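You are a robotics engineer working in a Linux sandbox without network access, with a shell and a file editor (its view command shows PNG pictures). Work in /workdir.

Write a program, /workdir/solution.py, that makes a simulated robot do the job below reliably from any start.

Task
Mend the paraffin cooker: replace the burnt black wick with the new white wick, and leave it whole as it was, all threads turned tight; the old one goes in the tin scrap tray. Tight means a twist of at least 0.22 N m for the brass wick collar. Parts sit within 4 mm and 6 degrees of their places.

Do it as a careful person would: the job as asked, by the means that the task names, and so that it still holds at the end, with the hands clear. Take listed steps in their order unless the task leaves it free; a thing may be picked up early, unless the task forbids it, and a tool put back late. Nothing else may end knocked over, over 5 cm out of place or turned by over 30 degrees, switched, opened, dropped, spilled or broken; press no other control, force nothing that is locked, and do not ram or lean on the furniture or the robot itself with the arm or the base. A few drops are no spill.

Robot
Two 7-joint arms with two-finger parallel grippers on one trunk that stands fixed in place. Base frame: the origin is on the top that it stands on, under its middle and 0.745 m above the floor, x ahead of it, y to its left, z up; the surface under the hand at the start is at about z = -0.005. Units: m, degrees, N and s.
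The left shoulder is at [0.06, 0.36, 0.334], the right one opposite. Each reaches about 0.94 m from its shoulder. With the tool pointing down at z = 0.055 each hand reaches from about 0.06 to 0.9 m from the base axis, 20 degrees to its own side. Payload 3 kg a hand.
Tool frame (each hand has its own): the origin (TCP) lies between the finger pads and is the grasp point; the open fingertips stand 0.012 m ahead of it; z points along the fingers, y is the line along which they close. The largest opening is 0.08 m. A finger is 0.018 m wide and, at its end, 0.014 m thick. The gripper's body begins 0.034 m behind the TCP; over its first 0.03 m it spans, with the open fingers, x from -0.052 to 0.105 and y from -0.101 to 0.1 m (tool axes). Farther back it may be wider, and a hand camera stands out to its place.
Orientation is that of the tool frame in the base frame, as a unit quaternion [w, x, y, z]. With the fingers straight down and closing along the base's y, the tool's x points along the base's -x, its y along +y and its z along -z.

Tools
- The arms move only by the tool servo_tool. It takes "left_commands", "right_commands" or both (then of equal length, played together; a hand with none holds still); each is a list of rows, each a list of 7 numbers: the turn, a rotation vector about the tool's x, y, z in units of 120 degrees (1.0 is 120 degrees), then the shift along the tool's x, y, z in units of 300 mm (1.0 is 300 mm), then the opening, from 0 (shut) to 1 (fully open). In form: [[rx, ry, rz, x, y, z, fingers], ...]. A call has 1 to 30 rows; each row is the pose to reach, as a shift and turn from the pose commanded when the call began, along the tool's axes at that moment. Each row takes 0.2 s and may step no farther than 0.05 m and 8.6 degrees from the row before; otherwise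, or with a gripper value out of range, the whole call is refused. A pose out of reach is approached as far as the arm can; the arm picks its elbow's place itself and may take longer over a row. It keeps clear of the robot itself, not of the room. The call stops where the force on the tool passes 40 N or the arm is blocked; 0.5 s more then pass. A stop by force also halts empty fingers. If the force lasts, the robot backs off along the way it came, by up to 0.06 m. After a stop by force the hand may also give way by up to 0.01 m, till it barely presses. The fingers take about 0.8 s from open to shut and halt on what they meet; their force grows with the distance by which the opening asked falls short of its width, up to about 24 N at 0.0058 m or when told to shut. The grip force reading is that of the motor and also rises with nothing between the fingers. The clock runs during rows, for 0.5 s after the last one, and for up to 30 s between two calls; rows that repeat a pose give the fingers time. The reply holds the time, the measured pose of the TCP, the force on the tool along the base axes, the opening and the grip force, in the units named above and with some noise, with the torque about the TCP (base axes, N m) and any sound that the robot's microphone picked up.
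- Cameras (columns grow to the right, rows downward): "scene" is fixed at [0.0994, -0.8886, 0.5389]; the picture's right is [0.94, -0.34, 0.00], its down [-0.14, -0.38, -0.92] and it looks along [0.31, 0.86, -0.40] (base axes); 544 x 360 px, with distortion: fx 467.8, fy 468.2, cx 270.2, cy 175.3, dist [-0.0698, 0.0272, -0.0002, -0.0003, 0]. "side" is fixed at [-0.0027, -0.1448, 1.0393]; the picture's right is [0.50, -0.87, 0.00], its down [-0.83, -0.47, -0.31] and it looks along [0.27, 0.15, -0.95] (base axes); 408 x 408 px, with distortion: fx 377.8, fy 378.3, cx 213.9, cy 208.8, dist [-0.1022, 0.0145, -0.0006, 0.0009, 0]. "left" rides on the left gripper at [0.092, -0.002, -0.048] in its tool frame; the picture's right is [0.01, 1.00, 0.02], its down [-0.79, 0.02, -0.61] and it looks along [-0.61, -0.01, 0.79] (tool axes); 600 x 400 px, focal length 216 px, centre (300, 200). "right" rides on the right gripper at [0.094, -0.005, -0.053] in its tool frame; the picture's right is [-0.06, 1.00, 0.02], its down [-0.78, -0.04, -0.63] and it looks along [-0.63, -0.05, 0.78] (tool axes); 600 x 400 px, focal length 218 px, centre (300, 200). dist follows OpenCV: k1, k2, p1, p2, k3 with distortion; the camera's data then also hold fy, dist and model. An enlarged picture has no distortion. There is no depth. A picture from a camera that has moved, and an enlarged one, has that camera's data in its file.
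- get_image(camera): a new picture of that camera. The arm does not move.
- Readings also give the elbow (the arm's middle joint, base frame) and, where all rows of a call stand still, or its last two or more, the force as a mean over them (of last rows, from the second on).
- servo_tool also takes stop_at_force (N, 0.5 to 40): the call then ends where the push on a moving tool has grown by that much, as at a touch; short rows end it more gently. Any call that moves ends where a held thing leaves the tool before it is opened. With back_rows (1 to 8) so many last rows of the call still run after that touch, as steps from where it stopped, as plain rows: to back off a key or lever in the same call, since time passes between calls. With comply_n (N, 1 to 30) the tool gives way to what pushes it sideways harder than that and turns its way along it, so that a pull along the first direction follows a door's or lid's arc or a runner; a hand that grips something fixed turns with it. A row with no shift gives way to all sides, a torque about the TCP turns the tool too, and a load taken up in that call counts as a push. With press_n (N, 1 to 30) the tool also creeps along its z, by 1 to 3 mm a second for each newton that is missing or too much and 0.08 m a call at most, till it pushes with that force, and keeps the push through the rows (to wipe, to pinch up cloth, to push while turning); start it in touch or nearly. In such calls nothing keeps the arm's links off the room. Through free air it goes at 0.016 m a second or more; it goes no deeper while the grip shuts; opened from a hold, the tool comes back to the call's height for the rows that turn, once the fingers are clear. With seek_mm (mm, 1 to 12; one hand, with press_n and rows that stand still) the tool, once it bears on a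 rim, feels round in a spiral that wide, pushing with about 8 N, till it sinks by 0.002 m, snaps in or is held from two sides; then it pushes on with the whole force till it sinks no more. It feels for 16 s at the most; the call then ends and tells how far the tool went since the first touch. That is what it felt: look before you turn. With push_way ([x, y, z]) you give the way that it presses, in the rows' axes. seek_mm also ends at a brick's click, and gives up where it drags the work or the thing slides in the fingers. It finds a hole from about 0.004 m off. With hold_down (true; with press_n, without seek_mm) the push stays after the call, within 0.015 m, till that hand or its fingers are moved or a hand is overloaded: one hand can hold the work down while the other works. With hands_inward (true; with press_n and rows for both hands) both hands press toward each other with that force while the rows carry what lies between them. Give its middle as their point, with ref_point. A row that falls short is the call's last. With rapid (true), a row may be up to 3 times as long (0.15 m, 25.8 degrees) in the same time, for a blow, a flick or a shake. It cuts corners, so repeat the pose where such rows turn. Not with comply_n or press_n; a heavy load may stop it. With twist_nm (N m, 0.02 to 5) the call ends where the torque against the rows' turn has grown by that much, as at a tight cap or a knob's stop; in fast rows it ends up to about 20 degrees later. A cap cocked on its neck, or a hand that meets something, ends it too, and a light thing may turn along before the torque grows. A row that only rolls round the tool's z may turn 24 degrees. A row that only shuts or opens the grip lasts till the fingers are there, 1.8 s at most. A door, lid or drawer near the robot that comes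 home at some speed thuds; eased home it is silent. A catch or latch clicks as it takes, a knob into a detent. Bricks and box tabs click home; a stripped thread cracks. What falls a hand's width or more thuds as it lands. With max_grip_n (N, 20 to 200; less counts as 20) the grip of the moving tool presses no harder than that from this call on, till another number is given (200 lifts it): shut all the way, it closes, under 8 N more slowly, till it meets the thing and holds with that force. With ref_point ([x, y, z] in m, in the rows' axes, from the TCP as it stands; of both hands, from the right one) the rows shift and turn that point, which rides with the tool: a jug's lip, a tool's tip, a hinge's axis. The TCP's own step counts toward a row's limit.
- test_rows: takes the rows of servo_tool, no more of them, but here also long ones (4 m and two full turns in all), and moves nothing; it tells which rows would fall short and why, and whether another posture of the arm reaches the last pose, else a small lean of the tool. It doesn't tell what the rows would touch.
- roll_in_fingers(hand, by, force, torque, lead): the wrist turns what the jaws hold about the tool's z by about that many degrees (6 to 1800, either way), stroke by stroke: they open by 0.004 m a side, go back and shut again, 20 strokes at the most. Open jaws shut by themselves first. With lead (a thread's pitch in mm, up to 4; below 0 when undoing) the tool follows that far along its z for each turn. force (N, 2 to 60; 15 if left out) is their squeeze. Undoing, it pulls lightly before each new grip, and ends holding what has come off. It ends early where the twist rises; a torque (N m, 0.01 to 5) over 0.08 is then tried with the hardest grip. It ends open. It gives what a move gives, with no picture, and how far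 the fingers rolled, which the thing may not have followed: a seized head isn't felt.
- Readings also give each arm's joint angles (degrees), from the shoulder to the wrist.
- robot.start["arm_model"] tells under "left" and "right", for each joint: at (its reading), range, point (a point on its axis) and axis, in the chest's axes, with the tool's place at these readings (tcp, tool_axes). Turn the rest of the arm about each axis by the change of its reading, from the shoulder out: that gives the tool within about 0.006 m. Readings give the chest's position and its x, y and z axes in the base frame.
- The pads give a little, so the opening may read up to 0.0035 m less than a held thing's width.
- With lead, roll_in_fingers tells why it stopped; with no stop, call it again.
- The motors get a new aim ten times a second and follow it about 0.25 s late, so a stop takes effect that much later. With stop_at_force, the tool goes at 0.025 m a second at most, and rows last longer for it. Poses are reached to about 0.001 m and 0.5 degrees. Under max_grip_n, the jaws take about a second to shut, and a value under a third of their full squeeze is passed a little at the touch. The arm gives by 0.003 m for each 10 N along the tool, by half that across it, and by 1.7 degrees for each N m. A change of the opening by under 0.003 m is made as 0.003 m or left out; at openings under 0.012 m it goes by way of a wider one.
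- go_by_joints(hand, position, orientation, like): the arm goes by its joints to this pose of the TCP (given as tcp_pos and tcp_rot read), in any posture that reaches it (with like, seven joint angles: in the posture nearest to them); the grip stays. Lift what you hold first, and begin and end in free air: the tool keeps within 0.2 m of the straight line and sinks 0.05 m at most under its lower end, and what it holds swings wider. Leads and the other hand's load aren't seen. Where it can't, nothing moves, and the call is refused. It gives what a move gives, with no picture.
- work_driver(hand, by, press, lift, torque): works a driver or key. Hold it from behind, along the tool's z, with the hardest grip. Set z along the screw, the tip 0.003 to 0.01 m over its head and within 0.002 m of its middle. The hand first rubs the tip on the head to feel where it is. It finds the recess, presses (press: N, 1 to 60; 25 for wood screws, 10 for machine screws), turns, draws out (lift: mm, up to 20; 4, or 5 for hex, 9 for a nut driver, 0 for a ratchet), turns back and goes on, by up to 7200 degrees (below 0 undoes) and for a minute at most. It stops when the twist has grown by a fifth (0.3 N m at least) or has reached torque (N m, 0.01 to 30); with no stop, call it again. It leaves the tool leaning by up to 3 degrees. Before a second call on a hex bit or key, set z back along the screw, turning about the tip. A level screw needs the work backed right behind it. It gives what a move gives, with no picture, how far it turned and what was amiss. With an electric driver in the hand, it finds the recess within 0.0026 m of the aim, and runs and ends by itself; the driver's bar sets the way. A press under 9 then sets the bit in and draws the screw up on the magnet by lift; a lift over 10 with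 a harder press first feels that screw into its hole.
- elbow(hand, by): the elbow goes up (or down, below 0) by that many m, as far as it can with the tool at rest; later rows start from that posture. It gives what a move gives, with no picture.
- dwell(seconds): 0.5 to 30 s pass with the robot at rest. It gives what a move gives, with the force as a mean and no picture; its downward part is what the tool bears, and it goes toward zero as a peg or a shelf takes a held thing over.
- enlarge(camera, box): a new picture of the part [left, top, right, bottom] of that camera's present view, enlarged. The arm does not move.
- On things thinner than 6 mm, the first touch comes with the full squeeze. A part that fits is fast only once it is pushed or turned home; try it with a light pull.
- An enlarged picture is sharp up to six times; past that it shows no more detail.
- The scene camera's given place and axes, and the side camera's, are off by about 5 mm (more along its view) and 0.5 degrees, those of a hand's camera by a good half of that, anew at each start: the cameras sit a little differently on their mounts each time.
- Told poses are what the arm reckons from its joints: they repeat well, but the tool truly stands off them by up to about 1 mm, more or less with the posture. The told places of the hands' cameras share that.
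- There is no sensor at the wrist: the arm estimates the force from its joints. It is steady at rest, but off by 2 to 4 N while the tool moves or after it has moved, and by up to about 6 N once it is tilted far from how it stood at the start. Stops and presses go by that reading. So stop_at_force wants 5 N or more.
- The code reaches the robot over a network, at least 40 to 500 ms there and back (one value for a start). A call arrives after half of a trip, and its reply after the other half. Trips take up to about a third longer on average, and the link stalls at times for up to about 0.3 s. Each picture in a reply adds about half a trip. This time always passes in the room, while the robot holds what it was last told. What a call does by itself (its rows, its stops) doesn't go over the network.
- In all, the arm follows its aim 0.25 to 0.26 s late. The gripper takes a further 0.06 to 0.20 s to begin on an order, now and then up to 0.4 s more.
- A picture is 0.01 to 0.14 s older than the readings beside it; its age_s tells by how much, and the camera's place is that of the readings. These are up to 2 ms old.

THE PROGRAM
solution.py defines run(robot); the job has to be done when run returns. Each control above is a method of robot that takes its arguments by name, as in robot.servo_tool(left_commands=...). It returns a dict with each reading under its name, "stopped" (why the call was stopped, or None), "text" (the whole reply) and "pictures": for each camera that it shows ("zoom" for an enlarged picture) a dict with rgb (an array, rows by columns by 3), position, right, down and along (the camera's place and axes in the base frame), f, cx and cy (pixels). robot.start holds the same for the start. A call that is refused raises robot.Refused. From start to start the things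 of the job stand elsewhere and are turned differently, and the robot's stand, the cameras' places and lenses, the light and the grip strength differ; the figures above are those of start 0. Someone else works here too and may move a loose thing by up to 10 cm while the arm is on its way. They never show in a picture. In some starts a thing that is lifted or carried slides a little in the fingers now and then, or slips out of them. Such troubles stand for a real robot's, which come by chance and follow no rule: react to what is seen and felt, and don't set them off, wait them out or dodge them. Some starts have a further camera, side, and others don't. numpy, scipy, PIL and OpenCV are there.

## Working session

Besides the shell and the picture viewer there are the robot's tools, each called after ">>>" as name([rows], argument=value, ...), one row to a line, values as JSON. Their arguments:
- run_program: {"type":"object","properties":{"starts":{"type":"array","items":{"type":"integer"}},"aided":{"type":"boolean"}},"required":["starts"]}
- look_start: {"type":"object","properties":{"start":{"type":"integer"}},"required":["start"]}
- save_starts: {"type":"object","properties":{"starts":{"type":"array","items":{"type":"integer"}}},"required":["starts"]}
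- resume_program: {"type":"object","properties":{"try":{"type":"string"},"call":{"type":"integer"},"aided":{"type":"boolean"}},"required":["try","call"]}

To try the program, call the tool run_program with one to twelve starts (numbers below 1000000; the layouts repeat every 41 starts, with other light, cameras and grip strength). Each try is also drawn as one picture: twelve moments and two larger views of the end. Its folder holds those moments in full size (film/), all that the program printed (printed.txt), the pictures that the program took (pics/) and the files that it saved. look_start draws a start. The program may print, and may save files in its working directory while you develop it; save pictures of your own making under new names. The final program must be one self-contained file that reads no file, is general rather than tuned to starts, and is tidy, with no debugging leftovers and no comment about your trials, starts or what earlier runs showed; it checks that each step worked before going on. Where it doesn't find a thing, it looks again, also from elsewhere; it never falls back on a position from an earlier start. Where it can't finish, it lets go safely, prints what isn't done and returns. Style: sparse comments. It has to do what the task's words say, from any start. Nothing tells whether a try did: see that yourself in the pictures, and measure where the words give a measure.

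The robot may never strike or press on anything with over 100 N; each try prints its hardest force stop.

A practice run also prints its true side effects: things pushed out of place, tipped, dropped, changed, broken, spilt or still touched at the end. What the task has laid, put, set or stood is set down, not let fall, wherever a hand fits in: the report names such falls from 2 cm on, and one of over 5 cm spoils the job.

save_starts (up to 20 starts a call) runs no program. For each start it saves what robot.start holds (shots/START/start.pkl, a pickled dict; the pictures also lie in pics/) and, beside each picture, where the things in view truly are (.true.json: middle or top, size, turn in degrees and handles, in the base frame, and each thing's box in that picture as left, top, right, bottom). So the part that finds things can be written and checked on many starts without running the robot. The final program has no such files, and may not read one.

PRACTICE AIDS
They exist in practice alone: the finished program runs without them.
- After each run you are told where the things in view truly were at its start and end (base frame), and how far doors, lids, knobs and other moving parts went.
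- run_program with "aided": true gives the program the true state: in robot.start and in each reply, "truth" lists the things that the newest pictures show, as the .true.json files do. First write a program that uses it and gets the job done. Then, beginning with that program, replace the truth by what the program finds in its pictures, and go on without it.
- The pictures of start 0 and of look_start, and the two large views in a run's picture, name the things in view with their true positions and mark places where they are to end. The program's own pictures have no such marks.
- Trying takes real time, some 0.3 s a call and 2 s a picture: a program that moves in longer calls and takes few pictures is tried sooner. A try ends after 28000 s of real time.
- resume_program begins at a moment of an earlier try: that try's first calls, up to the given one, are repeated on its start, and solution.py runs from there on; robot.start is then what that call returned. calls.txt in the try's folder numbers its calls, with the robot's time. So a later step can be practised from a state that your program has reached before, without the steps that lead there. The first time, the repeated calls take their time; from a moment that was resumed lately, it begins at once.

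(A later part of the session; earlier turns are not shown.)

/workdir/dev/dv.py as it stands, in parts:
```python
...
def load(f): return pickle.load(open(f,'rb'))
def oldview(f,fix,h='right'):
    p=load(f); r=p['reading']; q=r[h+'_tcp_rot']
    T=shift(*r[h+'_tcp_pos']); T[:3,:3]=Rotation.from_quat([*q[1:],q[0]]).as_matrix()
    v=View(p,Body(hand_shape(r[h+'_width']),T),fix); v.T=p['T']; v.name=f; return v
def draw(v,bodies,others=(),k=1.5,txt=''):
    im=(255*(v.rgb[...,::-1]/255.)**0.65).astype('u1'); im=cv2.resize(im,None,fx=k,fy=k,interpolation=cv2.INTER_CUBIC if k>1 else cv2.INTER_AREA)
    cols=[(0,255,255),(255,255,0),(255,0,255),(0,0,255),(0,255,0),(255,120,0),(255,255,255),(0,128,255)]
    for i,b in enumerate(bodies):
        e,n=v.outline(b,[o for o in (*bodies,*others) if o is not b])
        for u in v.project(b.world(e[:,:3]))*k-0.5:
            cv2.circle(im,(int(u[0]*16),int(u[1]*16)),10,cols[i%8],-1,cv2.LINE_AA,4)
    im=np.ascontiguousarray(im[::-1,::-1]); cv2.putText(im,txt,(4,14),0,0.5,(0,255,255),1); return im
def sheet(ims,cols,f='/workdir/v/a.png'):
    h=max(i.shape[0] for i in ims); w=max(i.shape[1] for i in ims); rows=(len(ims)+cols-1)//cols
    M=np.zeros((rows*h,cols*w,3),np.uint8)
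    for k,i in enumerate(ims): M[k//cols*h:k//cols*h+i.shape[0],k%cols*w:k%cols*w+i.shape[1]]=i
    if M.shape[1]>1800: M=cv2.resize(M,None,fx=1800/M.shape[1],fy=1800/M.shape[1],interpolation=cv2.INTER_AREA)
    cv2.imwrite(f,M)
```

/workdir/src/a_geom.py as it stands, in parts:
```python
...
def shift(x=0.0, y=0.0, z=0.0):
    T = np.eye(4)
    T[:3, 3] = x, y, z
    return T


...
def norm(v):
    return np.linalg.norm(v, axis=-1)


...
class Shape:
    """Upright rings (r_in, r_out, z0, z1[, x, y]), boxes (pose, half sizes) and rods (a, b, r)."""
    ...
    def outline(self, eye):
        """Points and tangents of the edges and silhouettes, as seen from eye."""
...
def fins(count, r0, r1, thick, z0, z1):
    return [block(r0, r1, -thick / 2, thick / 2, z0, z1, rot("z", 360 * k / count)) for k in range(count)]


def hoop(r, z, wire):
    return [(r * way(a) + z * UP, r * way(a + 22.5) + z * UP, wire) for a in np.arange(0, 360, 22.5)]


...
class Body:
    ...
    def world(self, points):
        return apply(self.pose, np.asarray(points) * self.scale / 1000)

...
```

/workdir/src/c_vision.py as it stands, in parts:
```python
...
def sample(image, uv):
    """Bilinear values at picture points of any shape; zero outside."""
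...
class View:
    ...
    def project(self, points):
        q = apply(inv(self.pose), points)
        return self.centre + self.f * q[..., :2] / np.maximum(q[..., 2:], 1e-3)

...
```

```bash
cd /workdir && cat src/c_vision.py && cat dev/lib0.py && cat dev/dv.py && cat dev/m1.py && cat tr.py mont.py
```

```text
# ---------------------------------------------------------------- vision

def sample(image, uv):
    """Bilinear values at picture points of any shape; zero outside."""
    flat = np.clip(uv.reshape(-1, 2) - 0.5, -9, 9999).astype(np.float32)
    n = len(flat)
    flat = np.pad(flat, ((0, -n % 1024 + 1024 * (n == 0)), (0, 0))).reshape(-1, 1024, 2)
    values = cv2.remap(image, flat, None, cv2.INTER_LINEAR)
    return values.reshape(-1, *image.shape[2:])[:n].reshape(uv.shape[:-1] + image.shape[2:])


class View:
    """A hand camera's picture. fix, shared with the arm, corrects the camera's told pose."""

    def __init__(self, picture, hand, fix):
        self.rgb = picture["rgb"]
        self.f, self.centre = picture["f"], np.array([picture["cx"], picture["cy"]])
        self.told = np.eye(4)
        self.told[:3] = np.stack([picture[k] for k in ("right", "down", "along", "position")], 1)
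        self.hand, self.fix = hand, fix
        self.tone = np.log(cv2.GaussianBlur(self.rgb.astype(np.float32), (0, 0), 1.0) + 25)
        self.grain = float(np.median(norm(np.gradient(self.tone, axis=1)))) + 0.001
        self.fields = {}

    @property
    def pose(self):
        return self.told @ shift(*self.fix[:3]) @ turn(self.fix[3:])

    @property
    def eye(self):
        return self.pose[:3, 3]

    def project(self, points):
        q = apply(inv(self.pose), points)
        return self.centre + self.f * q[..., :2] / np.maximum(q[..., 2:], 1e-3)

    def rays(self, uv):
        q = (uv - self.centre) / self.f
        return unit(np.concatenate([q, np.ones_like(q[..., :1])], -1) @ self.pose[:3, :3].T)

    def pixels(self, length, point):
        return self.f * length / max(apply(inv(self.pose), point)[2], 0.03)

    def shows(self, points, others=()):
        uv = self.project(points)
        seen = np.all((uv > 3) & (uv < np.array(self.rgb.shape[1::-1]) - 3), -1)
        for body in (*others, self.hand):
            seen[seen] = ~body.hides(points[seen], self.eye)
        return seen

    def outline(self, body, others=(), framed=True):
        """The body's visible edge points (its own axes) and their normals in the picture."""
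        edges = body.shape.outline(body.local(self.eye))
        points = body.world(edges[:, :3])
        edges = edges[self.shows(points, (body, *others)) if framed else ~body.hides(points, self.eye)]
        return edges, self.normals(body.world(edges[:, :3]), body.world(edges[:, :3] + edges[:, 3:]))[1]

    def normals(self, points, onward):
        uv = self.project(points)
        along = unit(self.project(onward) - uv)
        return uv, along[..., ::-1] * [-1, 1]

    def field(self, blur):
        """Edge direction as a doubled angle, of length near 1 on a clear edge."""
        level = int(np.clip(np.round(2 * np.log2(max(blur, 0.7))), -1, 8))
        if level not in self.fields:
            sigma = 2 ** (level / 2)
            gy, gx = np.gradient(self.tone, axis=(0, 1))
            xx, yy, xy = (gx * gx).sum(2), (gy * gy).sum(2), (gx * gy).sum(2)
            field = np.dstack([xx - yy, 2 * xy]) / (xx + yy + (4 * self.grain) ** 2)[..., None]
            field = cv2.GaussianBlur(field, (0, 0), sigma) * np.hypot(1, sigma / 1.6)
            self.fields[level] = (field / np.maximum(norm(field), 1)[..., None]).astype(np.float32)
        return self.fields[level]

    def agreement(self, uv, normals, blur):
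        field = sample(self.field(blur), uv)
        nx, ny = normals[..., 0], normals[..., 1]
        return field[..., 0] * (nx * nx - ny * ny) + field[..., 1] * 2 * nx * ny

    def edges_near(self, uv, normals, reach):
        """The likeliest edge along each normal, and how far to trust it."""
        steps = np.arange(-np.ceil(2 * reach) - 2, np.ceil(2 * reach) + 3)
        line = uv[:, None] + steps[:, None] * normals[:, None]
        along = normals[:, None, ::-1] * [-1, 1]
        profile = sum(sample(self.tone, line + k * along) for k in (-2, 0, 2)) / 3
        slope = norm(profile[:, 2:] - profile[:, :-2]) / 2
        slope[np.any(profile[..., 0] < 3, 1)] = 0
        a, b, c = slope[:, :-2], slope[:, 1:-1], slope[:, 2:]
        clear = b ** 2 / (b ** 2 + (3 * self.grain) ** 2)
        worth = (b > a) * (b >= c) * clear * np.sqrt(b) * np.exp(-0.5 * (steps[2:-2] / reach) ** 2)
        i, k = np.arange(len(uv)), worth.argmax(1)
        a, b, c = a[i, k], b[i, k], c[i, k]
        offset = steps[2:-2][k] + np.clip(0.5 * (c - a) / np.maximum(2 * b - a - c, 1e-6), -0.5, 0.5)
        return uv + offset[:, None] * normals, clear[i, k] * (worth[i, k] > 0)


def pair_edges(view, bodies, others, reach):
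    """Per body: model points, normals, the picture's edge points and their weights."""
    pairs = []
    for body in bodies:
        edges, normals = view.outline(body, [b for b in (*bodies, *others) if b is not body])
        points = body.world(edges[:, :3])
        width = max(view.pixels(reach, points.mean(0)), 1.2) if len(points) else 1.2
        pairs.append((edges[:, :3], normals, *view.edges_near(view.project(points), normals, width), width))
    return pairs


def solve(views, build, x, spread, pairs, rounds=3):
    """Robust least squares on paired edges; spread is the prior width of each parameter about 0."""
    def misses(x):
        bodies = build(x)
        return np.concatenate([((view.project(body.world(p[0])) - p[2]) * p[1]).sum(1)
                               for view, row in zip(views, pairs) for body, p in zip(bodies, row)])

    trust = np.concatenate([p[3] for row in pairs for p in row])
    width = np.concatenate([np.full(len(p[3]), p[4] / 2) for row in pairs for p in row])
    for _ in range(rounds):
        r = misses(x)
        J = np.stack([(misses(x + d * 1e-3) - r) * 1e3 for d in np.diag(spread)], 1)
        w = trust / (1 + (r / width) ** 2) / (4 * width) ** 2
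        x = x - spread * np.linalg.solve(J.T @ (w[:, None] * J) + np.eye(len(x)), J.T @ (w * r) + x / spread)
    build(x)
    return x


def refine(views, build, spread, others=(), reaches=(0.0015, 0.001, 0.0006, 0.0005), x=None):
    """Adjust the parameters of build(x), a list of bodies, till their edges lie on the pictures'."""
    spread = np.array(spread, float)
    x = np.zeros(len(spread)) if x is None else x
    for reach in reaches:
        bodies = build(x)
        x = solve(views, build, x, spread, [pair_edges(v, bodies, others, reach) for v in views])
    return x


def match(views, body, others=(), tolerance=0.0004):
    """The share of the body's visible outline that the pictures bear out."""
    values = []
    for view in views:
        edges, normals = view.outline(body, others)
        points = body.world(edges[:, :3])
        if len(points):
            values.append(view.agreement(view.project(points), normals, view.pixels(tolerance, points.mean(0))))
    return float(np.concatenate(values).sum() / (sum(map(len, values)) + 5)) if values else 0.0


def match_moves(views, body, moves, tolerance, others=(), most=160):
    """match() for many small rigid moves of the body at once."""
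    total, count = np.zeros(len(moves)), 5
    for view in views:
        edges, _ = view.outline(body, others)
        if not len(edges):
            continue
        edges = edges[np.linspace(0, len(edges) - 1, min(most, len(edges))).astype(int)]
        ends = np.stack([body.world(edges[:, :3]), body.world(edges[:, :3] + edges[:, 3:])])
        blur = view.pixels(tolerance, ends[0].mean(0))
        for i in range(0, len(moves), 2000):
            M = moves[i:i + 2000]
            moved = ends[:, None] @ M[:, :3, :3].transpose(0, 2, 1) + M[:, None, :3, 3]
            total[i:i + 2000] += view.agreement(*view.normals(*moved), blur).sum(1)
        count += len(edges)
    return total / count


def shifts(offsets):
    moves = np.tile(np.eye(4), (len(offsets), 1, 1))
    moves[:, :offsets.shape[1], 3] = offsets
    return moves


import numpy as np, cv2, pickle
from scipy.spatial.transform import Rotation as Rot

def q2R(q): return Rot.from_quat([q[1],q[2],q[3],q[0]]).as_matrix()
def R2q(R):
    x,y,z,w=Rot.from_matrix(R).as_quat(); return [w,x,y,z]
def Rz(a): return Rot.from_euler('z',a,degrees=True).as_matrix()
def Ry(a): return Rot.from_euler('y',a,degrees=True).as_matrix()
def Rx(a): return Rot.from_euler('x',a,degrees=True).as_matrix()
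DOWN=np.diag([-1.,1,-1])
def down(yaw=0,pitch=0): return Rz(yaw)@DOWN@Ry(pitch)

class Bot:
    def __init__(s,robot):
        s.r=robot; s.last=robot.start; s.n=0
        s.g={h:min(1.0,robot.start[h+'_width']/0.08) if robot.start[h+'_finger_force']<5 else 0.0 for h in('left','right')}
        s.T={}
        s.upd(robot.start)
    def upd(s,rep):
        if 'left_tcp_pos' in rep: s.last=rep
        t=rep.get('truth')
        if t:
            if isinstance(t,dict): t=t.get('things',[])
            for x in t: s.T[x['name']]=x
        return rep
    def pose(s,h): return np.array(s.last[h+'_tcp_pos']),q2R(s.last[h+'_tcp_rot'])
    def say(s,h,tag=''):
        L=s.last; p,R=s.pose(h)
        print(tag,'t=%.1f'%L['clock'],p,'yaw %.1f'%np.degrees(np.arctan2(-R[1,0],-R[0,0])),'F',L[h+'_ft_force'],'T',L[h+'_torque'],'w',L[h+'_width'],L[h+'_finger_force'],'stop',L['stopped'],{k:v for k,v in L.items() if 'sound' in k or 'hear' in k})
    def move(s,h,p=None,R=None,g=None,step=0.04,astep=8.0,hold=0,**kw):
        for _ in range(6):
            p0,R0=s.pose(h)
            pt=p0 if p is None else np.array(p,float); Rt=R0 if R is None else R
            if g is not None: s.g[h]=g
            d=R0.T@(pt-p0); rv=Rot.from_matrix(R0.T@Rt).as_rotvec(degrees=True)
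            n=int(max(1,np.ceil(np.linalg.norm(d)/step),np.ceil(np.linalg.norm(rv)/astep)))
            m=min(n,30-hold)
            rows=[[*(rv*k/n/120),*(d*k/n/0.3),s.g[h]] for k in range(1,m+1)]
            rows+=[rows[-1]]*hold
            rep=s.upd(s.r.servo_tool(**{h+'_commands':[[float(v) for v in r] for r in rows]},**kw))
            if m==n or rep['stopped']: break
        return rep
    def grip(s,h,w,**kw):
        s.g[h]=w/0.08
        return s.upd(s.r.servo_tool(**{h+'_commands':[[0,0,0,0,0,0,s.g[h]]]},**kw))
    def keep(s,name,pic,h=None):
        s.n+=1
        cv2.imwrite('%s.png'%name,pic['rgb'][...,::-1])
        d=dict(pic); d['reading']={k:v for k,v in s.last.items() if k not in('pictures',)}; d['T']=dict(s.T)
        pickle.dump(d,open('%s.pkl'%name,'wb'))
    def snap(s,cam,name=None):
        rep=s.upd(s.r.get_image(camera=cam)); pic=rep['pictures'][cam]
        if name: s.keep(name,pic)
        return pic
    def zoom(s,cam,box,name=None):
        rep=s.upd(s.r.enlarge(camera=cam,box=[int(v) for v in box])); pic=rep['pictures']['zoom']
        if name: s.keep(name,pic)
        return pic
    def zoom_at(s,cam,pic,P,rad,name=None):
        u=proj(pic,P); d=np.linalg.norm(P-pic['position']); r=pic['f']*rad/d
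        H,W=pic['rgb'].shape[:2]
        return s.zoom(cam,[max(0,u[0]-r),max(0,u[1]-r),min(W,u[0]+r),min(H,u[1]+r)],name)
    def view(s,h,P,dist,yaw,pitch=0):
        R=down(yaw,pitch); c=np.array([0.093,-0.003,-0.05]); a=np.array([-0.62,0,0.785])
        return s.move(h,np.array(P)-R@(c+a*dist),R)
def proj(pic,P):
    d=np.asarray(P)-pic['position']
    z=d@pic['along']
    return np.stack([pic['cx']+pic['f']*(d@pic['right'])/z,pic['cy']+pic['f']*(d@pic['down'])/z],-1)
def shot(b,h,P,rad,name):
    s=b.r.start; pic=s['pictures'].get(h)
    if not hasattr(b,'mount'): b.mount={}
    if h not in b.mount:
        pic=b.snap(h); p,R=b.pose(h)
        b.mount[h]=(R.T@(pic['position']-p),{k:R.T@pic[k] for k in('right','down','along')},pic)
    c,ax,pic=b.mount[h]; p,R=b.pose(h)
    q=dict(pic,position=p+R@c,**{k:R@v for k,v in ax.items()})
    return b.zoom_at(h,q,np.array(P,float),rad,name)
def extra(rep):
    return [l for l in rep['text'].split('\n') if not l.startswith(('left_','right_','chest','clock','truth'))]
import sys,pickle,glob,time
for f in sorted(glob.glob('/workdir/src/*.py')): exec(compile(open(f).read(),f,'exec'))
np.set_printoptions(precision=4,suppress=True,linewidth=180)
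def load(f): return pickle.load(open(f,'rb'))
def oldview(f,fix,h='right'):
    p=load(f); r=p['reading']; q=r[h+'_tcp_rot']
    T=shift(*r[h+'_tcp_pos']); T[:3,:3]=Rotation.from_quat([*q[1:],q[0]]).as_matrix()
    v=View(p,Body(hand_shape(r[h+'_width']),T),fix); v.T=p['T']; v.name=f; return v
def draw(v,bodies,others=(),k=1.5,txt=''):
    im=(255*(v.rgb[...,::-1]/255.)**0.65).astype('u1'); im=cv2.resize(im,None,fx=k,fy=k,interpolation=cv2.INTER_CUBIC if k>1 else cv2.INTER_AREA)
    cols=[(0,255,255),(255,255,0),(255,0,255),(0,0,255),(0,255,0),(255,120,0),(255,255,255),(0,128,255)]
    for i,b in enumerate(bodies):
        e,n=v.outline(b,[o for o in (*bodies,*others) if o is not b])
        for u in v.project(b.world(e[:,:3]))*k-0.5:
            cv2.circle(im,(int(u[0]*16),int(u[1]*16)),10,cols[i%8],-1,cv2.LINE_AA,4)
    im=np.ascontiguousarray(im[::-1,::-1]); cv2.putText(im,txt,(4,14),0,0.5,(0,255,255),1); return im
def sheet(ims,cols,f='/workdir/v/a.png'):
    h=max(i.shape[0] for i in ims); w=max(i.shape[1] for i in ims); rows=(len(ims)+cols-1)//cols
    M=np.zeros((rows*h,cols*w,3),np.uint8)
    for k,i in enumerate(ims): M[k//cols*h:k//cols*h+i.shape[0],k%cols*w:k%cols*w+i.shape[1]]=i
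    if M.shape[1]>1800: M=cv2.resize(M,None,fx=1800/M.shape[1],fy=1800/M.shape[1],interpolation=cv2.INTER_AREA)
    cv2.imwrite(f,M)
from dv import *
fix=np.zeros(6); D='/workdir/runs/005_start15/'
views=[oldview(D+'%s_%d.pkl'%(n,i),fix) for n in('l1','l2') for i in range(4)]
cas=Shape([(34.3,37.6,0,66.6)],fins(2,37.6,64.3,5.8,43,63))
s=0.98; P=shift(0.396,-0.217,-0.004)
body=Body(cas,P@shift(z=0.0748*s)@rot('z',-131),s)
pairs=[]
for v in views:
    mv=shifts(grid(span(0.008,0.0007),span(0.008,0.0007))@v.pose[:3,:2].T)
    sc=match_moves([v],body,mv,0.0005); b=body.at(mv[sc.argmax()]@body.pose); print(sc.max(),mv[sc.argmax()][:3,3])
    pairs.append([(*p[:4],30) for p in pair_edges(v,[b],(),0.001)])
def build(x):
    fix[:]=x[:6]; return [body.at(shift(*x[6:9])@body.pose)]
sp=np.array([.003]*3+[.3]*3+[.001]*3)
x=solve(views,build,np.zeros(9),sp*5,pairs,5); print(x)
x=refine(views,build,sp,x=x); print(x,match(views,build(x)[0]))
np.save('/workdir/dev/fix15.npy',x)
import geo
def sec(f,**kw):
    p=geo.corr(load(f),np.r_[x[:3],np.radians(x[3:6])]); c=np.array(p['T']['green paraffin cooker tank']['centre'][:2])+x[6:8]
    return geo.section(p,c,-0.004+x[8],s,**kw)
def rz(fs,rr=(0,45),zz=(40,165),k=7):
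    vs=[oldview(f,fix) for f in fs]; c=np.r_[vs[0].T['green paraffin cooker tank']['centre'][:2],-0.004]+x[6:9]
    r=np.arange(rr[0]*k,rr[1]*k)/k; z=np.arange(zz[1]*k,zz[0]*k,-1)/k
    acc=np.zeros((len(z),len(r)))
    for v in vs:
        gy,gx=np.gradient(v.tone,axis=(0,1)); g=np.dstack([gx,gy]).astype('f4')
        for a in range(0,360,6):
            Pp=c+(r[None,:,None]*way(a)+z[:,None,None]*UP)*s/1000
            uv,n=v.normals(Pp,Pp+way(a+90)*1e-3)
            acc+=np.sqrt(norm(sample(gx,uv)*n[...,:1]+sample(gy,uv)*n[...,1:]))
    im=cv2.applyColorMap(cv2.normalize(acc,None,0,255,cv2.NORM_MINMAX).astype('u1'),cv2.COLORMAP_INFERNO)
    for a in range(rr[0],rr[1],5):
        cv2.putText(im,str(a),(int((a-rr[0])*k)-6,10),0,0.3,(255,255,255))
        for b in range(zz[0],zz[1],5):
            cv2.circle(im,(int((a-rr[0])*k),int((zz[1]-b)*k)),0,(255,255,0),-1)
            cv2.putText(im,str(b),(0,int((zz[1]-b)*k)+3),0,0.3,(255,255,255))
    mx=(ndimage.maximum_filter(acc,11)==acc)&(acc>np.percentile(acc,85))
    print(fs[0][-9:],sorted([(round(float(r[j]),1),round(float(z[i]),1),int(100*acc[i,j]/acc.max())) for i,j in zip(*np.nonzero(mx)) if r[j]>3],key=lambda t:-t[2])[:12])
    return im
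ims=[rz([D+'l%d_%d.pkl'%(l,i) for i in range(4)]) for l in (1,2,3,4,5)]
ims.append(rz([D+'l1_%d.pkl'%(i) for i in range(4)],rr=(80,105),zz=(0,70)))
sheet(ims,6)
import json,glob,pickle
def truth(s):
    T={}
    for f in glob.glob(f'/workdir/shots/{s}/pics/*.true.json'):
        for t in json.load(open(f))['things']: T[t['name']]=t
    return T
def start(s): return pickle.load(open(f'/workdir/shots/{s}/start.pkl','rb'))
import sys,cv2,numpy as np
out=sys.argv[1]; cols=int(sys.argv[2]); fs=sys.argv[3:]
rot=False
if fs[0]=='-r': rot=True; fs=fs[1:]
ims=[]
for f in fs:
    i=cv2.imread(f)
    if rot: i=np.ascontiguousarray(i[::-1,::-1])
    i=(255*(i/255.)**0.7).astype(np.uint8)
    cv2.putText(i,f[-28:],(4,14),0,0.45,(0,255,255),1); ims.append(i)
h=max(i.shape[0] for i in ims); w=max(i.shape[1] for i in ims)
rows=(len(ims)+cols-1)//cols
M=np.zeros((rows*h,cols*w,3),np.uint8)
for k,i in enumerate(ims): M[k//cols*h:k//cols*h+i.shape[0],k%cols*w:k%cols*w+i.shape[1]]=i
if M.shape[1]>1800: M=cv2.resize(M,None,fx=1800/M.shape[1],fy=1800/M.shape[1],interpolation=cv2.INTER_AREA)
cv2.imwrite(out,M)
```

View /workdir/v/a.png

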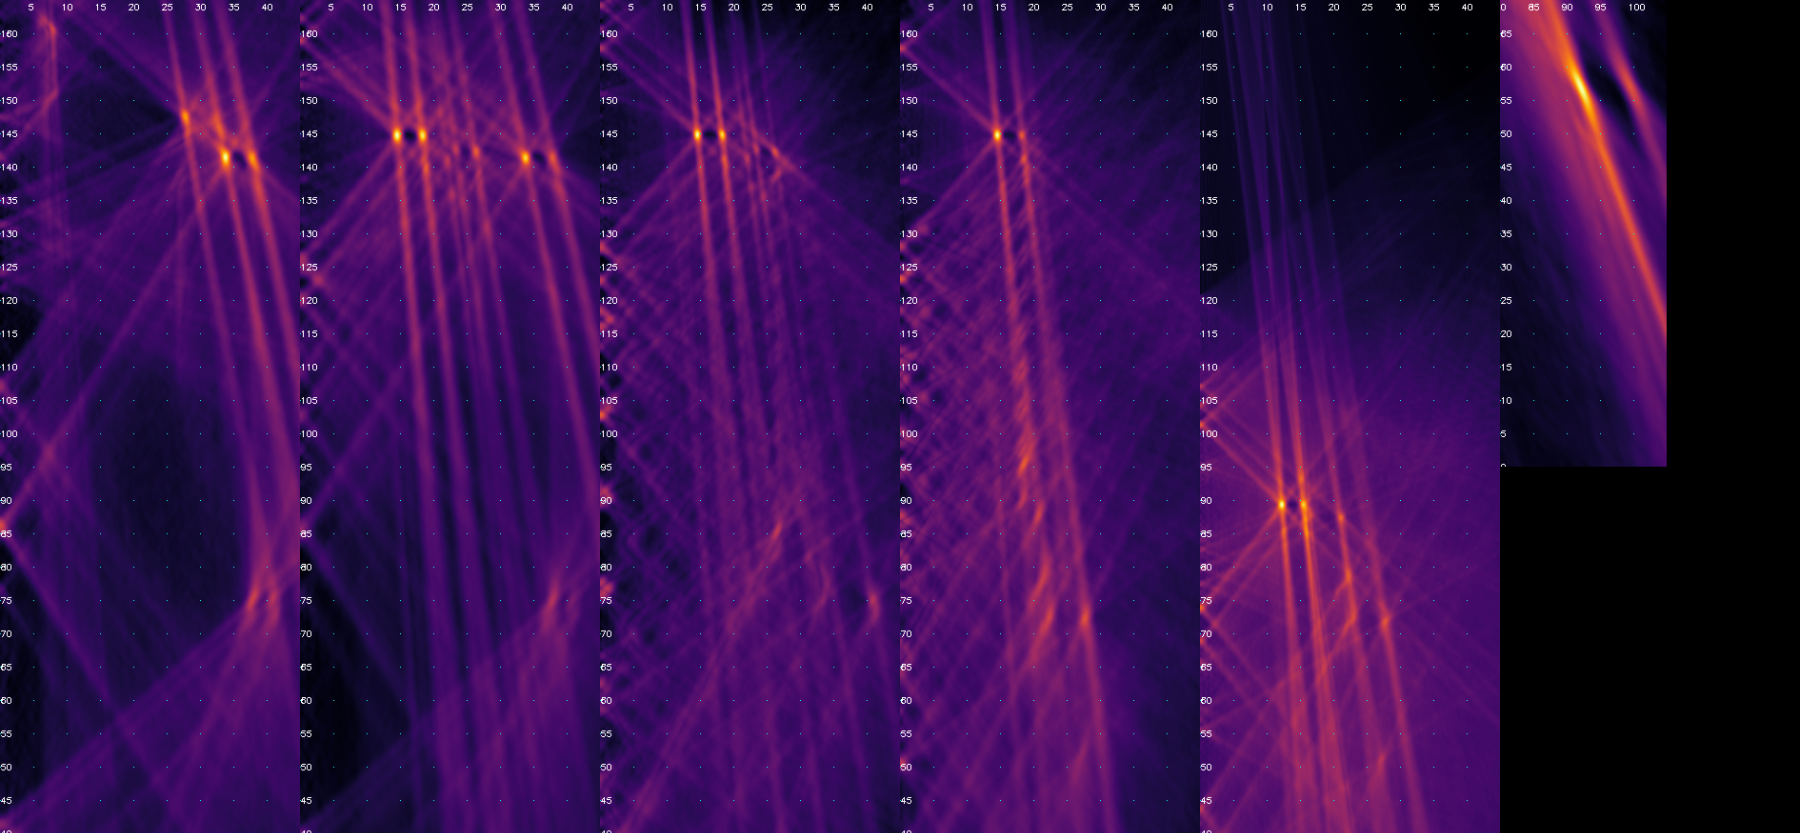

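View /workdir/start0/pics/000_scene.png

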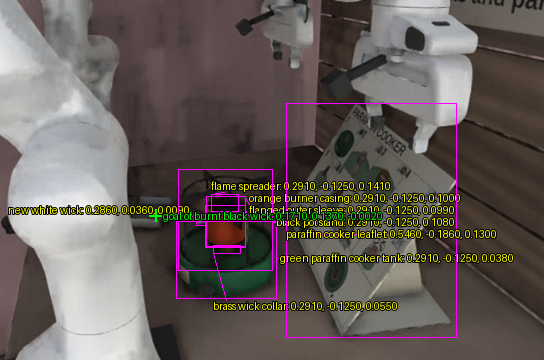

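```bash
cd /workdir && ls runs/005_start15 runs/008_start15 runs/009_start15 | grep png | tr '\n' ' '; cat dev/e3.py; cat dev/e5.py; cat dev/geo.py
```

```text
all_0.png all_1.png all_2.png all_3.png casingP_0.png casingP_1.png casing_g0.png casing_g1.png casing_g1full.png casing_pre.png casing_scene.png collar_g0.png film.png innerP_0.png innerP_1.png inner_g0.png inner_g1.png inner_g1full.png inner_pre.png inner_scene.png l1_0.png l1_1.png l1_2.png l1_3.png l2_0.png l2_1.png l2_2.png l2_3.png l3_0.png l3_1.png l3_2.png l3_3.png l4_0.png l4_1.png l4_2.png l4_3.png l5_0.png l5_1.png l5_2.png l5_3.png outerP_0.png outerP_1.png outer_g0.png outer_g1.png outer_g1full.png outer_pre.png outer_scene.png spreaderP_0.png spreaderP_1.png spreader_g0.png spreader_g1.png spreader_g1full.png spreader_pre.png spreader_scene.png standP_0.png standP_1.png stand_g0.png stand_g1.png stand_g1full.png stand_pre.png stand_scene.png collarP_0.png collarP_1.png collar_g1.png film.png l6_0.png l6_1.png l6_2.png l6_3.png l7_0.png l7_1.png l7_2.png l7_3.png newP_0.png newP_1.png newP_2.png new_g0.png new_g1.png oldP_0.png oldP_1.png old_g0.png old_g100.png old_g130.png old_g82.png old_g86.png old_g92.png u0.png u1.png u2.png u3.png u4.png u5.png u6.png collarP_0.png collarP_1.png collar_g0.png collar_g2.png collar_g3.png film.png ins4.png seated.png t0.png def run(robot):
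    b=Bot(robot); h='right'
    t=b.T['green paraffin cooker tank']; C=np.array(t['centre'][:2]); s=t['size'][0]/0.2; z0=t['foot_top_z'][0]; yaw=t['yaw']
    Z=lambda mm:z0+mm*s/1000
    u=lambda a:np.array([np.cos(np.radians(a)),np.sin(np.radians(a))])
    b.move('left',[0.35,0.3,0.35])
    def views(name,xy,z,rad,dist,zsafe,lst=((0,38),(0,0),(90,-25),(170,0))):
        for i,(yw,pt) in enumerate(lst):
            b.view(h,[*xy,z],dist*(1.25 if pt<0 else 1),yw,pt); shot(b,h,[*xy,z],rad,'%s_%d'%(name,i))
        b.move(h,[*xy,zsafe],down(20))
    def carry(name,r,gy,zg,zb,w,lift,to,toyaw,rad):
        G=C-u(gy)*r*s
        b.move(h,[*G,Z(zg)+0.06],down(gy),g=w/0.08,hold=1)
        shot(b,h,[*C,Z(zg)-0.01],rad,name+'_pre')
        b.move(h,[*G,Z(zg)],down(gy),step=0.01,stop_at_force=8); b.say(h,name+' at')
        rep=b.grip(h,0); b.say(h,name+' grip'); print(extra(rep))
        shot(b,h,[*C,Z(zg)-0.01],rad,name+'_g0')
        rep=b.move(h,[*G,Z(zg)+lift],down(gy),step=0.01,stop_at_force=30,hold=3); b.say(h,name+' lift'); print(extra(rep))
        shot(b,h,[*C,Z(zg)+lift-0.01],rad,name+'_g1'); b.snap(h,name+'_g1full')
        for cam in('scene',):
            b.zoom_at(cam,robot.start['pictures'][cam],np.array([*C,Z(zg)+lift-0.03]),rad,name+'_'+cam)
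        G=np.array(to)-u(toyaw)*r*s
        rep=b.move(h,[*G,max(0.18,Z(zg)+lift)],down(toyaw),step=0.03); b.say(h,name+' carried'); print(extra(rep))
        b.move(h,[*G,Z(zg-zb)+0.012],down(toyaw))
        rep=b.move(h,[*G,Z(zg-zb)-0.003],down(toyaw),step=0.002,stop_at_force=6); b.say(h,name+' down'); print(extra(rep),Z(zg-zb))
        b.grip(h,w)
        b.move(h,[*G,Z(zg-zb)+0.08],down(toyaw))
        b.move(h,[*G,0.2],down(toyaw),g=1)
        print([ (k,v.get('centre'),v['yaw'],v.get('tilt')) for k,v in b.T.items() if name in k])
    wrap=lambda a,m,c=20:(a-c+m/2)%m-m/2+c
    b.move(h,[*C,0.3],down(0))
    views('all',C,Z(100),0.12,0.27,0.28)
    carry('stand',0.03,wrap(yaw,90),177,48.2,0.03,0.14,(0.64,-0.6),0,0.12)
    views('standP',(0.64,-0.6),Z(70),0.12,0.25,0.28,((0,0),(-60,20)))
    views('l1',C,Z(120),0.07,0.2,0.25)
    carry('spreader',0,20,162,137,0.04,0.04,(0.40,-0.42),0,0.04)
    views('spreaderP',(0.40,-0.42),Z(10),0.04,0.17,0.25,((0,10),(90,-25)))
    views('l2',C,Z(120),0.07,0.19,0.25)
    carry('casing',0.053,wrap(yaw,180),130,74.8,0.03,0.085,(0.42,-0.62),0,0.07)
    views('casingP',(0.42,-0.62),Z(35),0.07,0.2,0.25,((0,10),(60,0)))
    views('l3',C,Z(105),0.06,0.2,0.25)
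    carry('outer',0,20,128,71.9,0.08,0.09,(0.30,-0.62),-45,0.06)
    views('outerP',(0.30,-0.62),Z(35),0.06,0.2,0.25,((-45,38),(30,0)))
    views('l4',C,Z(105),0.06,0.2,0.25)
    print(b.T)
    inner=[v for k,v in b.T.items() if 'inner' in k][0]
    carry('inner',0,20,128,(inner['foot_top_z'][0]-z0)/s*1000,0.06,0.04,(0.22,-0.66),-60,0.06)
    views('innerP',(0.22,-0.66),Z(35),0.06,0.2,0.25,((-60,38),(30,0)))
    views('l5',C,Z(65),0.045,0.17,0.2)
    print(b.T)
    b.move(h,[*C,Z(120)],down(20),g=1)
    b.move(h,[*C,Z(66)],down(20),step=0.01,stop_at_force=8); b.say(h,'collar at')
    shot(b,h,[*C,Z(60)],0.05,'collar_g0')
def run(robot):
    b=Bot(robot); h='right'
    C=np.array([0.396,-0.217]); s=0.98; z0=-0.004
    Z=lambda mm:z0+mm*s/1000
    def tr(*names):
        print([ (k,v.get('centre'),v['yaw'],v.get('tilt')) for k,v in b.T.items() if any(n in k for n in names)])
    def views(name,xy,z,rad,dist,zsafe,lst=((0,38),(0,0),(90,-25),(170,0))):
        for i,(yw,pt) in enumerate(lst):
            b.view(h,[*xy,z],dist*(1.25 if pt<0 else 1),yw,pt); shot(b,h,[*xy,z],rad,'%s_%d'%(name,i))
        b.move(h,[*xy,zsafe],down(20))
    b.say(h)
    for i in range(8):
        rep=b.upd(robot.roll_in_fingers(hand=h,by=-180,force=30,torque=1.0,lead=-2.0)); b.say(h); print(extra(rep))
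        shot(b,h,[*C,Z(60)],0.05,'u%d'%i); tr('tank','collar','burnt')
        if b.last[h+'_finger_force']>5: break
    else:
        return
    b.g[h]=0
    p,R=b.pose(h)
    b.move(h,p+[0,0,0.05],step=0.005,stop_at_force=10); b.say(h)
    shot(b,h,b.pose(h)[0]-[0,0,0.015],0.05,'collar_g1'); tr('tank','collar','burnt')
    b.move(h,[0.48,-0.43,p[2]+0.05],down(0),step=0.02)
    b.move(h,[0.48,-0.43,0.03],down(0),step=0.015)
    b.move(h,[0.48,-0.43,0.005],down(0),step=0.002,stop_at_force=6); b.say(h)
    b.grip(h,0.08); b.move(h,[0.48,-0.43,0.15])
    views('collarP',(0.48,-0.43),Z(10),0.04,0.17,0.2,((0,0),(0,38)))
    views('l6',C,Z(65),0.045,0.17,0.2)
    b.move(h,[*C,Z(120)],down(20),g=0.8)
    b.move(h,[*C,Z(80)],down(20),step=0.01,stop_at_force=8); b.say(h,'wick at')
    b.grip(h,0); b.say(h); shot(b,h,[*C,Z(70)],0.05,'old_g0')
    for z in (82,86,92,100,130):
        rep=b.move(h,[*C,Z(z)],step=0.004,stop_at_force=30,hold=3); b.say(h); shot(b,h,[*C,Z(z-10)],0.05,'old_g%d'%z); tr('tank','burnt')
    b.move(h,[0.53,-0.33,Z(130)],down(60),step=0.02)
    b.move(h,[0.53,-0.33,Z(40)],down(60),step=0.02)
    b.move(h,[0.53,-0.33,Z(18)],down(60),step=0.002,stop_at_force=6); b.say(h)
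    b.grip(h,0.08); b.move(h,[0.5,-0.33,0.15])
    views('oldP',(0.53,-0.33),Z(15),0.04,0.17,0.2,((0,0),(60,-20)))
    views('l7',C,Z(65),0.045,0.17,0.2)
    W=np.array([0.332,-0.001])
    views('newP',W,Z(15),0.04,0.17,0.15,((50,0),(50,38),(0,-25)))
    b.move(h,[*W,Z(60)],down(20),g=0.8)
    b.move(h,[*W,Z(23)],down(20),step=0.01,stop_at_force=8)
    b.grip(h,0); b.say(h); shot(b,h,[*W,Z(13)],0.05,'new_g0')
    b.move(h,[*W,Z(125)],step=0.015); b.move(h,[*C,Z(125)],down(20),step=0.015)
    shot(b,h,[*C,Z(105)],0.05,'new_g1')
import sys; sys.path.insert(0,'/workdir/dev')
from lib0 import *
from scipy.optimize import least_squares
import glob,itertools
def load(f): return pickle.load(open(f,'rb'))
def camR(p): return np.stack([p['right'],p['down'],p['along']],1)
def corr(p,x):
    q=dict(p); R=camR(p); q['position']=p['position']+R@x[:3]; R=R@Rot.from_rotvec(x[3:6]).as_matrix()
    q['right'],q['down'],q['along']=R.T
    if len(x)>6: q['f']=p['f']*(1+x[6])
    return q
def rays(p,u):
    d=np.c_[(u[:,0]-p['cx'])/p['f'],(u[:,1]-p['cy'])/p['f'],np.ones(len(u))]@camR(p).T
    return d/np.linalg.norm(d,axis=1)[:,None]
def section(p,C,z0,s,az=None,rr=(-100,100),zz=(-5,190),k=4,grid=10):
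    if az is None:
        d=p['position'][:2]-C[:2]; az=np.degrees(np.arctan2(d[1],d[0]))+90
    r=np.arange(rr[0]*k,rr[1]*k)/k; z=np.arange(zz[1]*k,zz[0]*k,-1)/k
    Rr,Z=np.meshgrid(r*s/1000,z*s/1000); a=np.radians(az)
    P=np.stack([C[0]+Rr*np.cos(a),C[1]+Rr*np.sin(a),z0+Z],-1)
    u=proj(p,P).astype('f4')-0.5
    im=cv2.remap(p['rgb'],u[...,0],u[...,1],cv2.INTER_CUBIC)[...,::-1]
    im=(255*(im/255.)**0.6).astype('u1').copy()
    for a in range(int(np.ceil(rr[0]/grid))*grid,rr[1],grid):
        cv2.putText(im,str(a),(int((a-rr[0])*k)-8,10),0,0.3,(0,255,255))
        for b in range(int(np.ceil(zz[0]/grid))*grid,zz[1],grid):
            cv2.circle(im,(int((a-rr[0])*k),int((zz[1]-b)*k)),1,(255,255,0),-1)
            cv2.putText(im,str(b),(0,int((zz[1]-b)*k)+3),0,0.3,(0,255,255))
    return im
```

```bash
cd /workdir && D=runs/005_start15 && python3 mont.py v/b.png 3 -r $D/all_0.png $D/all_1.png $D/all_2.png $D/all_3.png $D/standP_0.png $D/standP_1.png $D/stand_g1.png $D/stand_g1full.png $D/casing_g1.png
```

```text
(no output)
```

View /workdir/v/b.png

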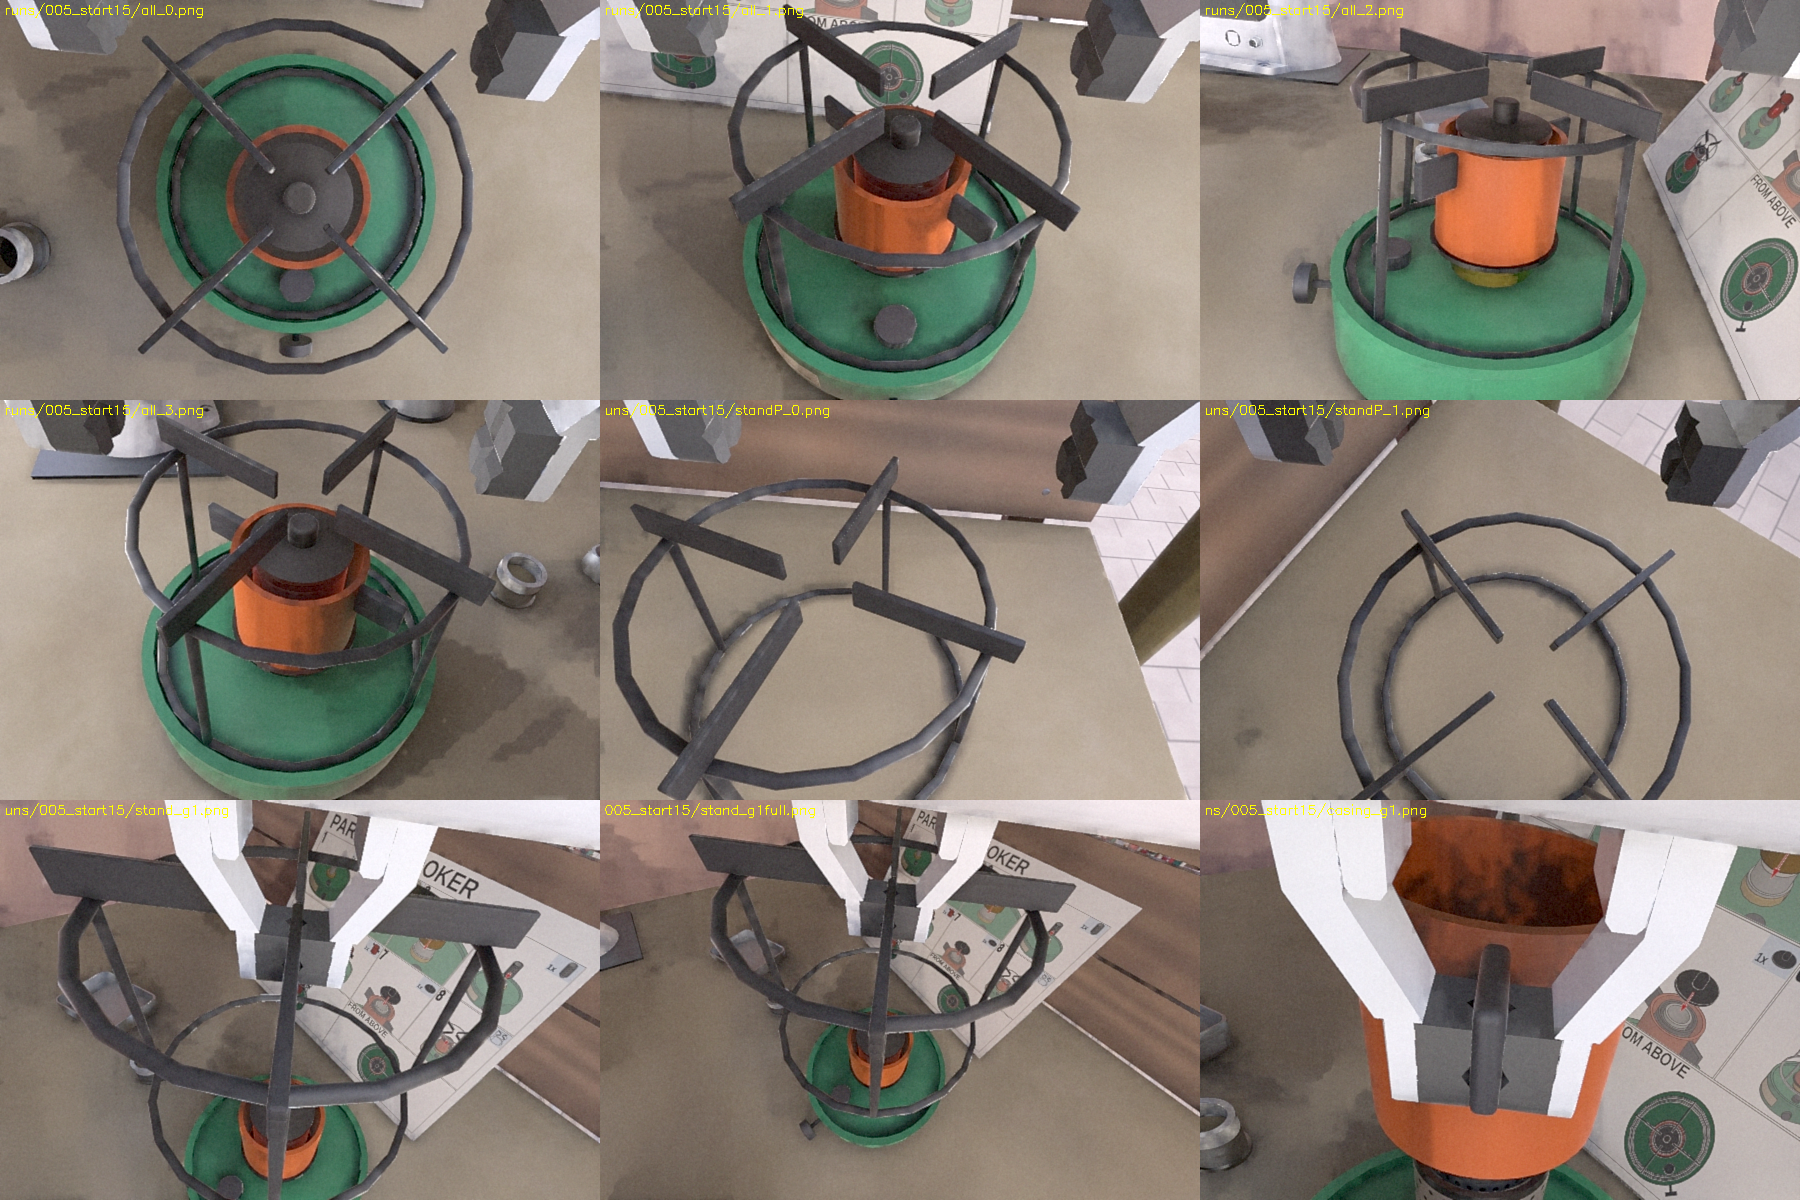

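```bash
cd /workdir/dev && cat > m2.py <<'EOF'
from dv import *
x15=np.load('/workdir/dev/fix15.npy'); fix=x15[:6].copy(); D='/workdir/runs/005_start15/'
s=0.98; P=shift(*(np.array([0.396,-0.217,-0.004])+x15[6:9]))
def sharp(views,body,others):
    tot=0;n=0
    for v in views:
        e,nr=v.outline(body,others); uv=v.project(body.world(e[:,:3]))
        g=norm(sample(v.tone,uv+nr)-sample(v.tone,uv-nr))/2
        tot+=np.sqrt(g).sum(); n+=len(g)
    return tot/max(n,1)
def descend(make,p,views,others,steps=(1.0,0.5,0.25,0.12)):
    p=dict(p); best=sharp(views,make(**p),others)
    for st in steps:
        for it in range(4):
            ch=False
            for k in p:
                for d in (st,-st,2*st,-2*st):
                    q=dict(p); q[k]+=d; sc=sharp(views,make(**q),others)
                    if sc>best: best,p,ch=sc,q,True
            if not ch: break
    print({k:round(v,2) for k,v in p.items()},best); return make(**p)
def stand(r0,r1,t,z0,z1,rt,zt,wt,rb,zb,wb,l0,l1,wl,yaw,dx,dy):
    sh=Shape(boxes=fins(4,r0,r1,t,z0,z1),rods=hoop(rt,zt,wt)+hoop(rb,zb,wb)+[(l0*way(a)+zb*UP,l1*way(a)+zt*UP,wl) for a in range(0,360,90)],pace=4)
    return Body(sh,P@shift(dx/1000,dy/1000,0.0482*s)@rot('z',yaw),s)
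if __name__=='__main__':
    cas=Body(Shape([(33.7,37.7,0,66.6)],fins(2,37.6,64.3,5.8,43,63)),P@shift(z=0.0748*s)@rot('z',-131),s)
    tank=Body(Shape([(92,99.4,48,57.1),(0,99.4,3,48.2)]),P,s)
    views=[oldview(D+'all_%d.pkl'%i,fix) for i in range(4)]
    st=descend(stand,dict(r0=17.5,r1=93.4,t=3.7,z0=121,z1=134.6,rt=81,zt=118,wt=2.9,rb=87,zb=3,wb=2.9,l0=87,l1=81,wl=2.9,yaw=-131,dx=0,dy=0),views,[cas,tank])
    ims=[draw(v,[st,cas,tank],k=1.5) for v in views]
    views=[oldview(D+'%s_%d.pkl'%(n,i),fix) for n in('l1','l2') for i in range(4)]
    def casing(r1,t,z0,z1,yaw,ro,ri,zt,zb):
        return Body(Shape([(ri,ro,zb,zt)],fins(2,ro,r1,t,z0,z1)),P@shift(z=0.0748*s)@rot('z',yaw),s)
    cas=descend(casing,dict(r1=64.3,t=5.8,z0=43,z1=63,yaw=-131,ro=37.7,ri=33.7,zt=66.6,zb=0),views,[])
    views+= [oldview(D+'all_%d.pkl'%i,fix) for i in range(4)]
    def cap(r,a,rr,zt): return Body(Shape([(0,rr,48.2,zt,r,0)]),P@rot('z',a),s)
    c=descend(cap,dict(r=60,a=184,rr=11.7,zt=58),views,[cas,tank])
    ims+=[draw(v,[c,cas,tank],k=1.5) for v in (views[1],views[10])]
    sheet(ims,2)
EOF
time python3 m2.py
```

```text
{'r0': 17.5, 'r1': 93.39, 't': 3.08, 'z0': 120.25, 'z1': 134.73, 'rt': 81.38, 'zt': 118.12, 'wt': 2.4, 'rb': 89.26, 'zb': 5.62, 'wb': 3.15, 'l0': 88.49, 'l1': 80.63, 'wl': 2.4, 'yaw': -131.25, 'dx': 0.37, 'dy': 0} 0.4545867
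{'r1': 62.79, 't': 6.06, 'z0': 45.88, 'z1': 63.37, 'yaw': -131, 'ro': 37.82, 'ri': 33.7, 'zt': 66.6, 'zb': 0.36} 0.4462412
{'r': 64.38, 'a': 184.37, 'rr': 12.45, 'zt': 60.24} 0.32946938
real	0m51.269s
user	0m51.012s
sys	0m0.125s
```

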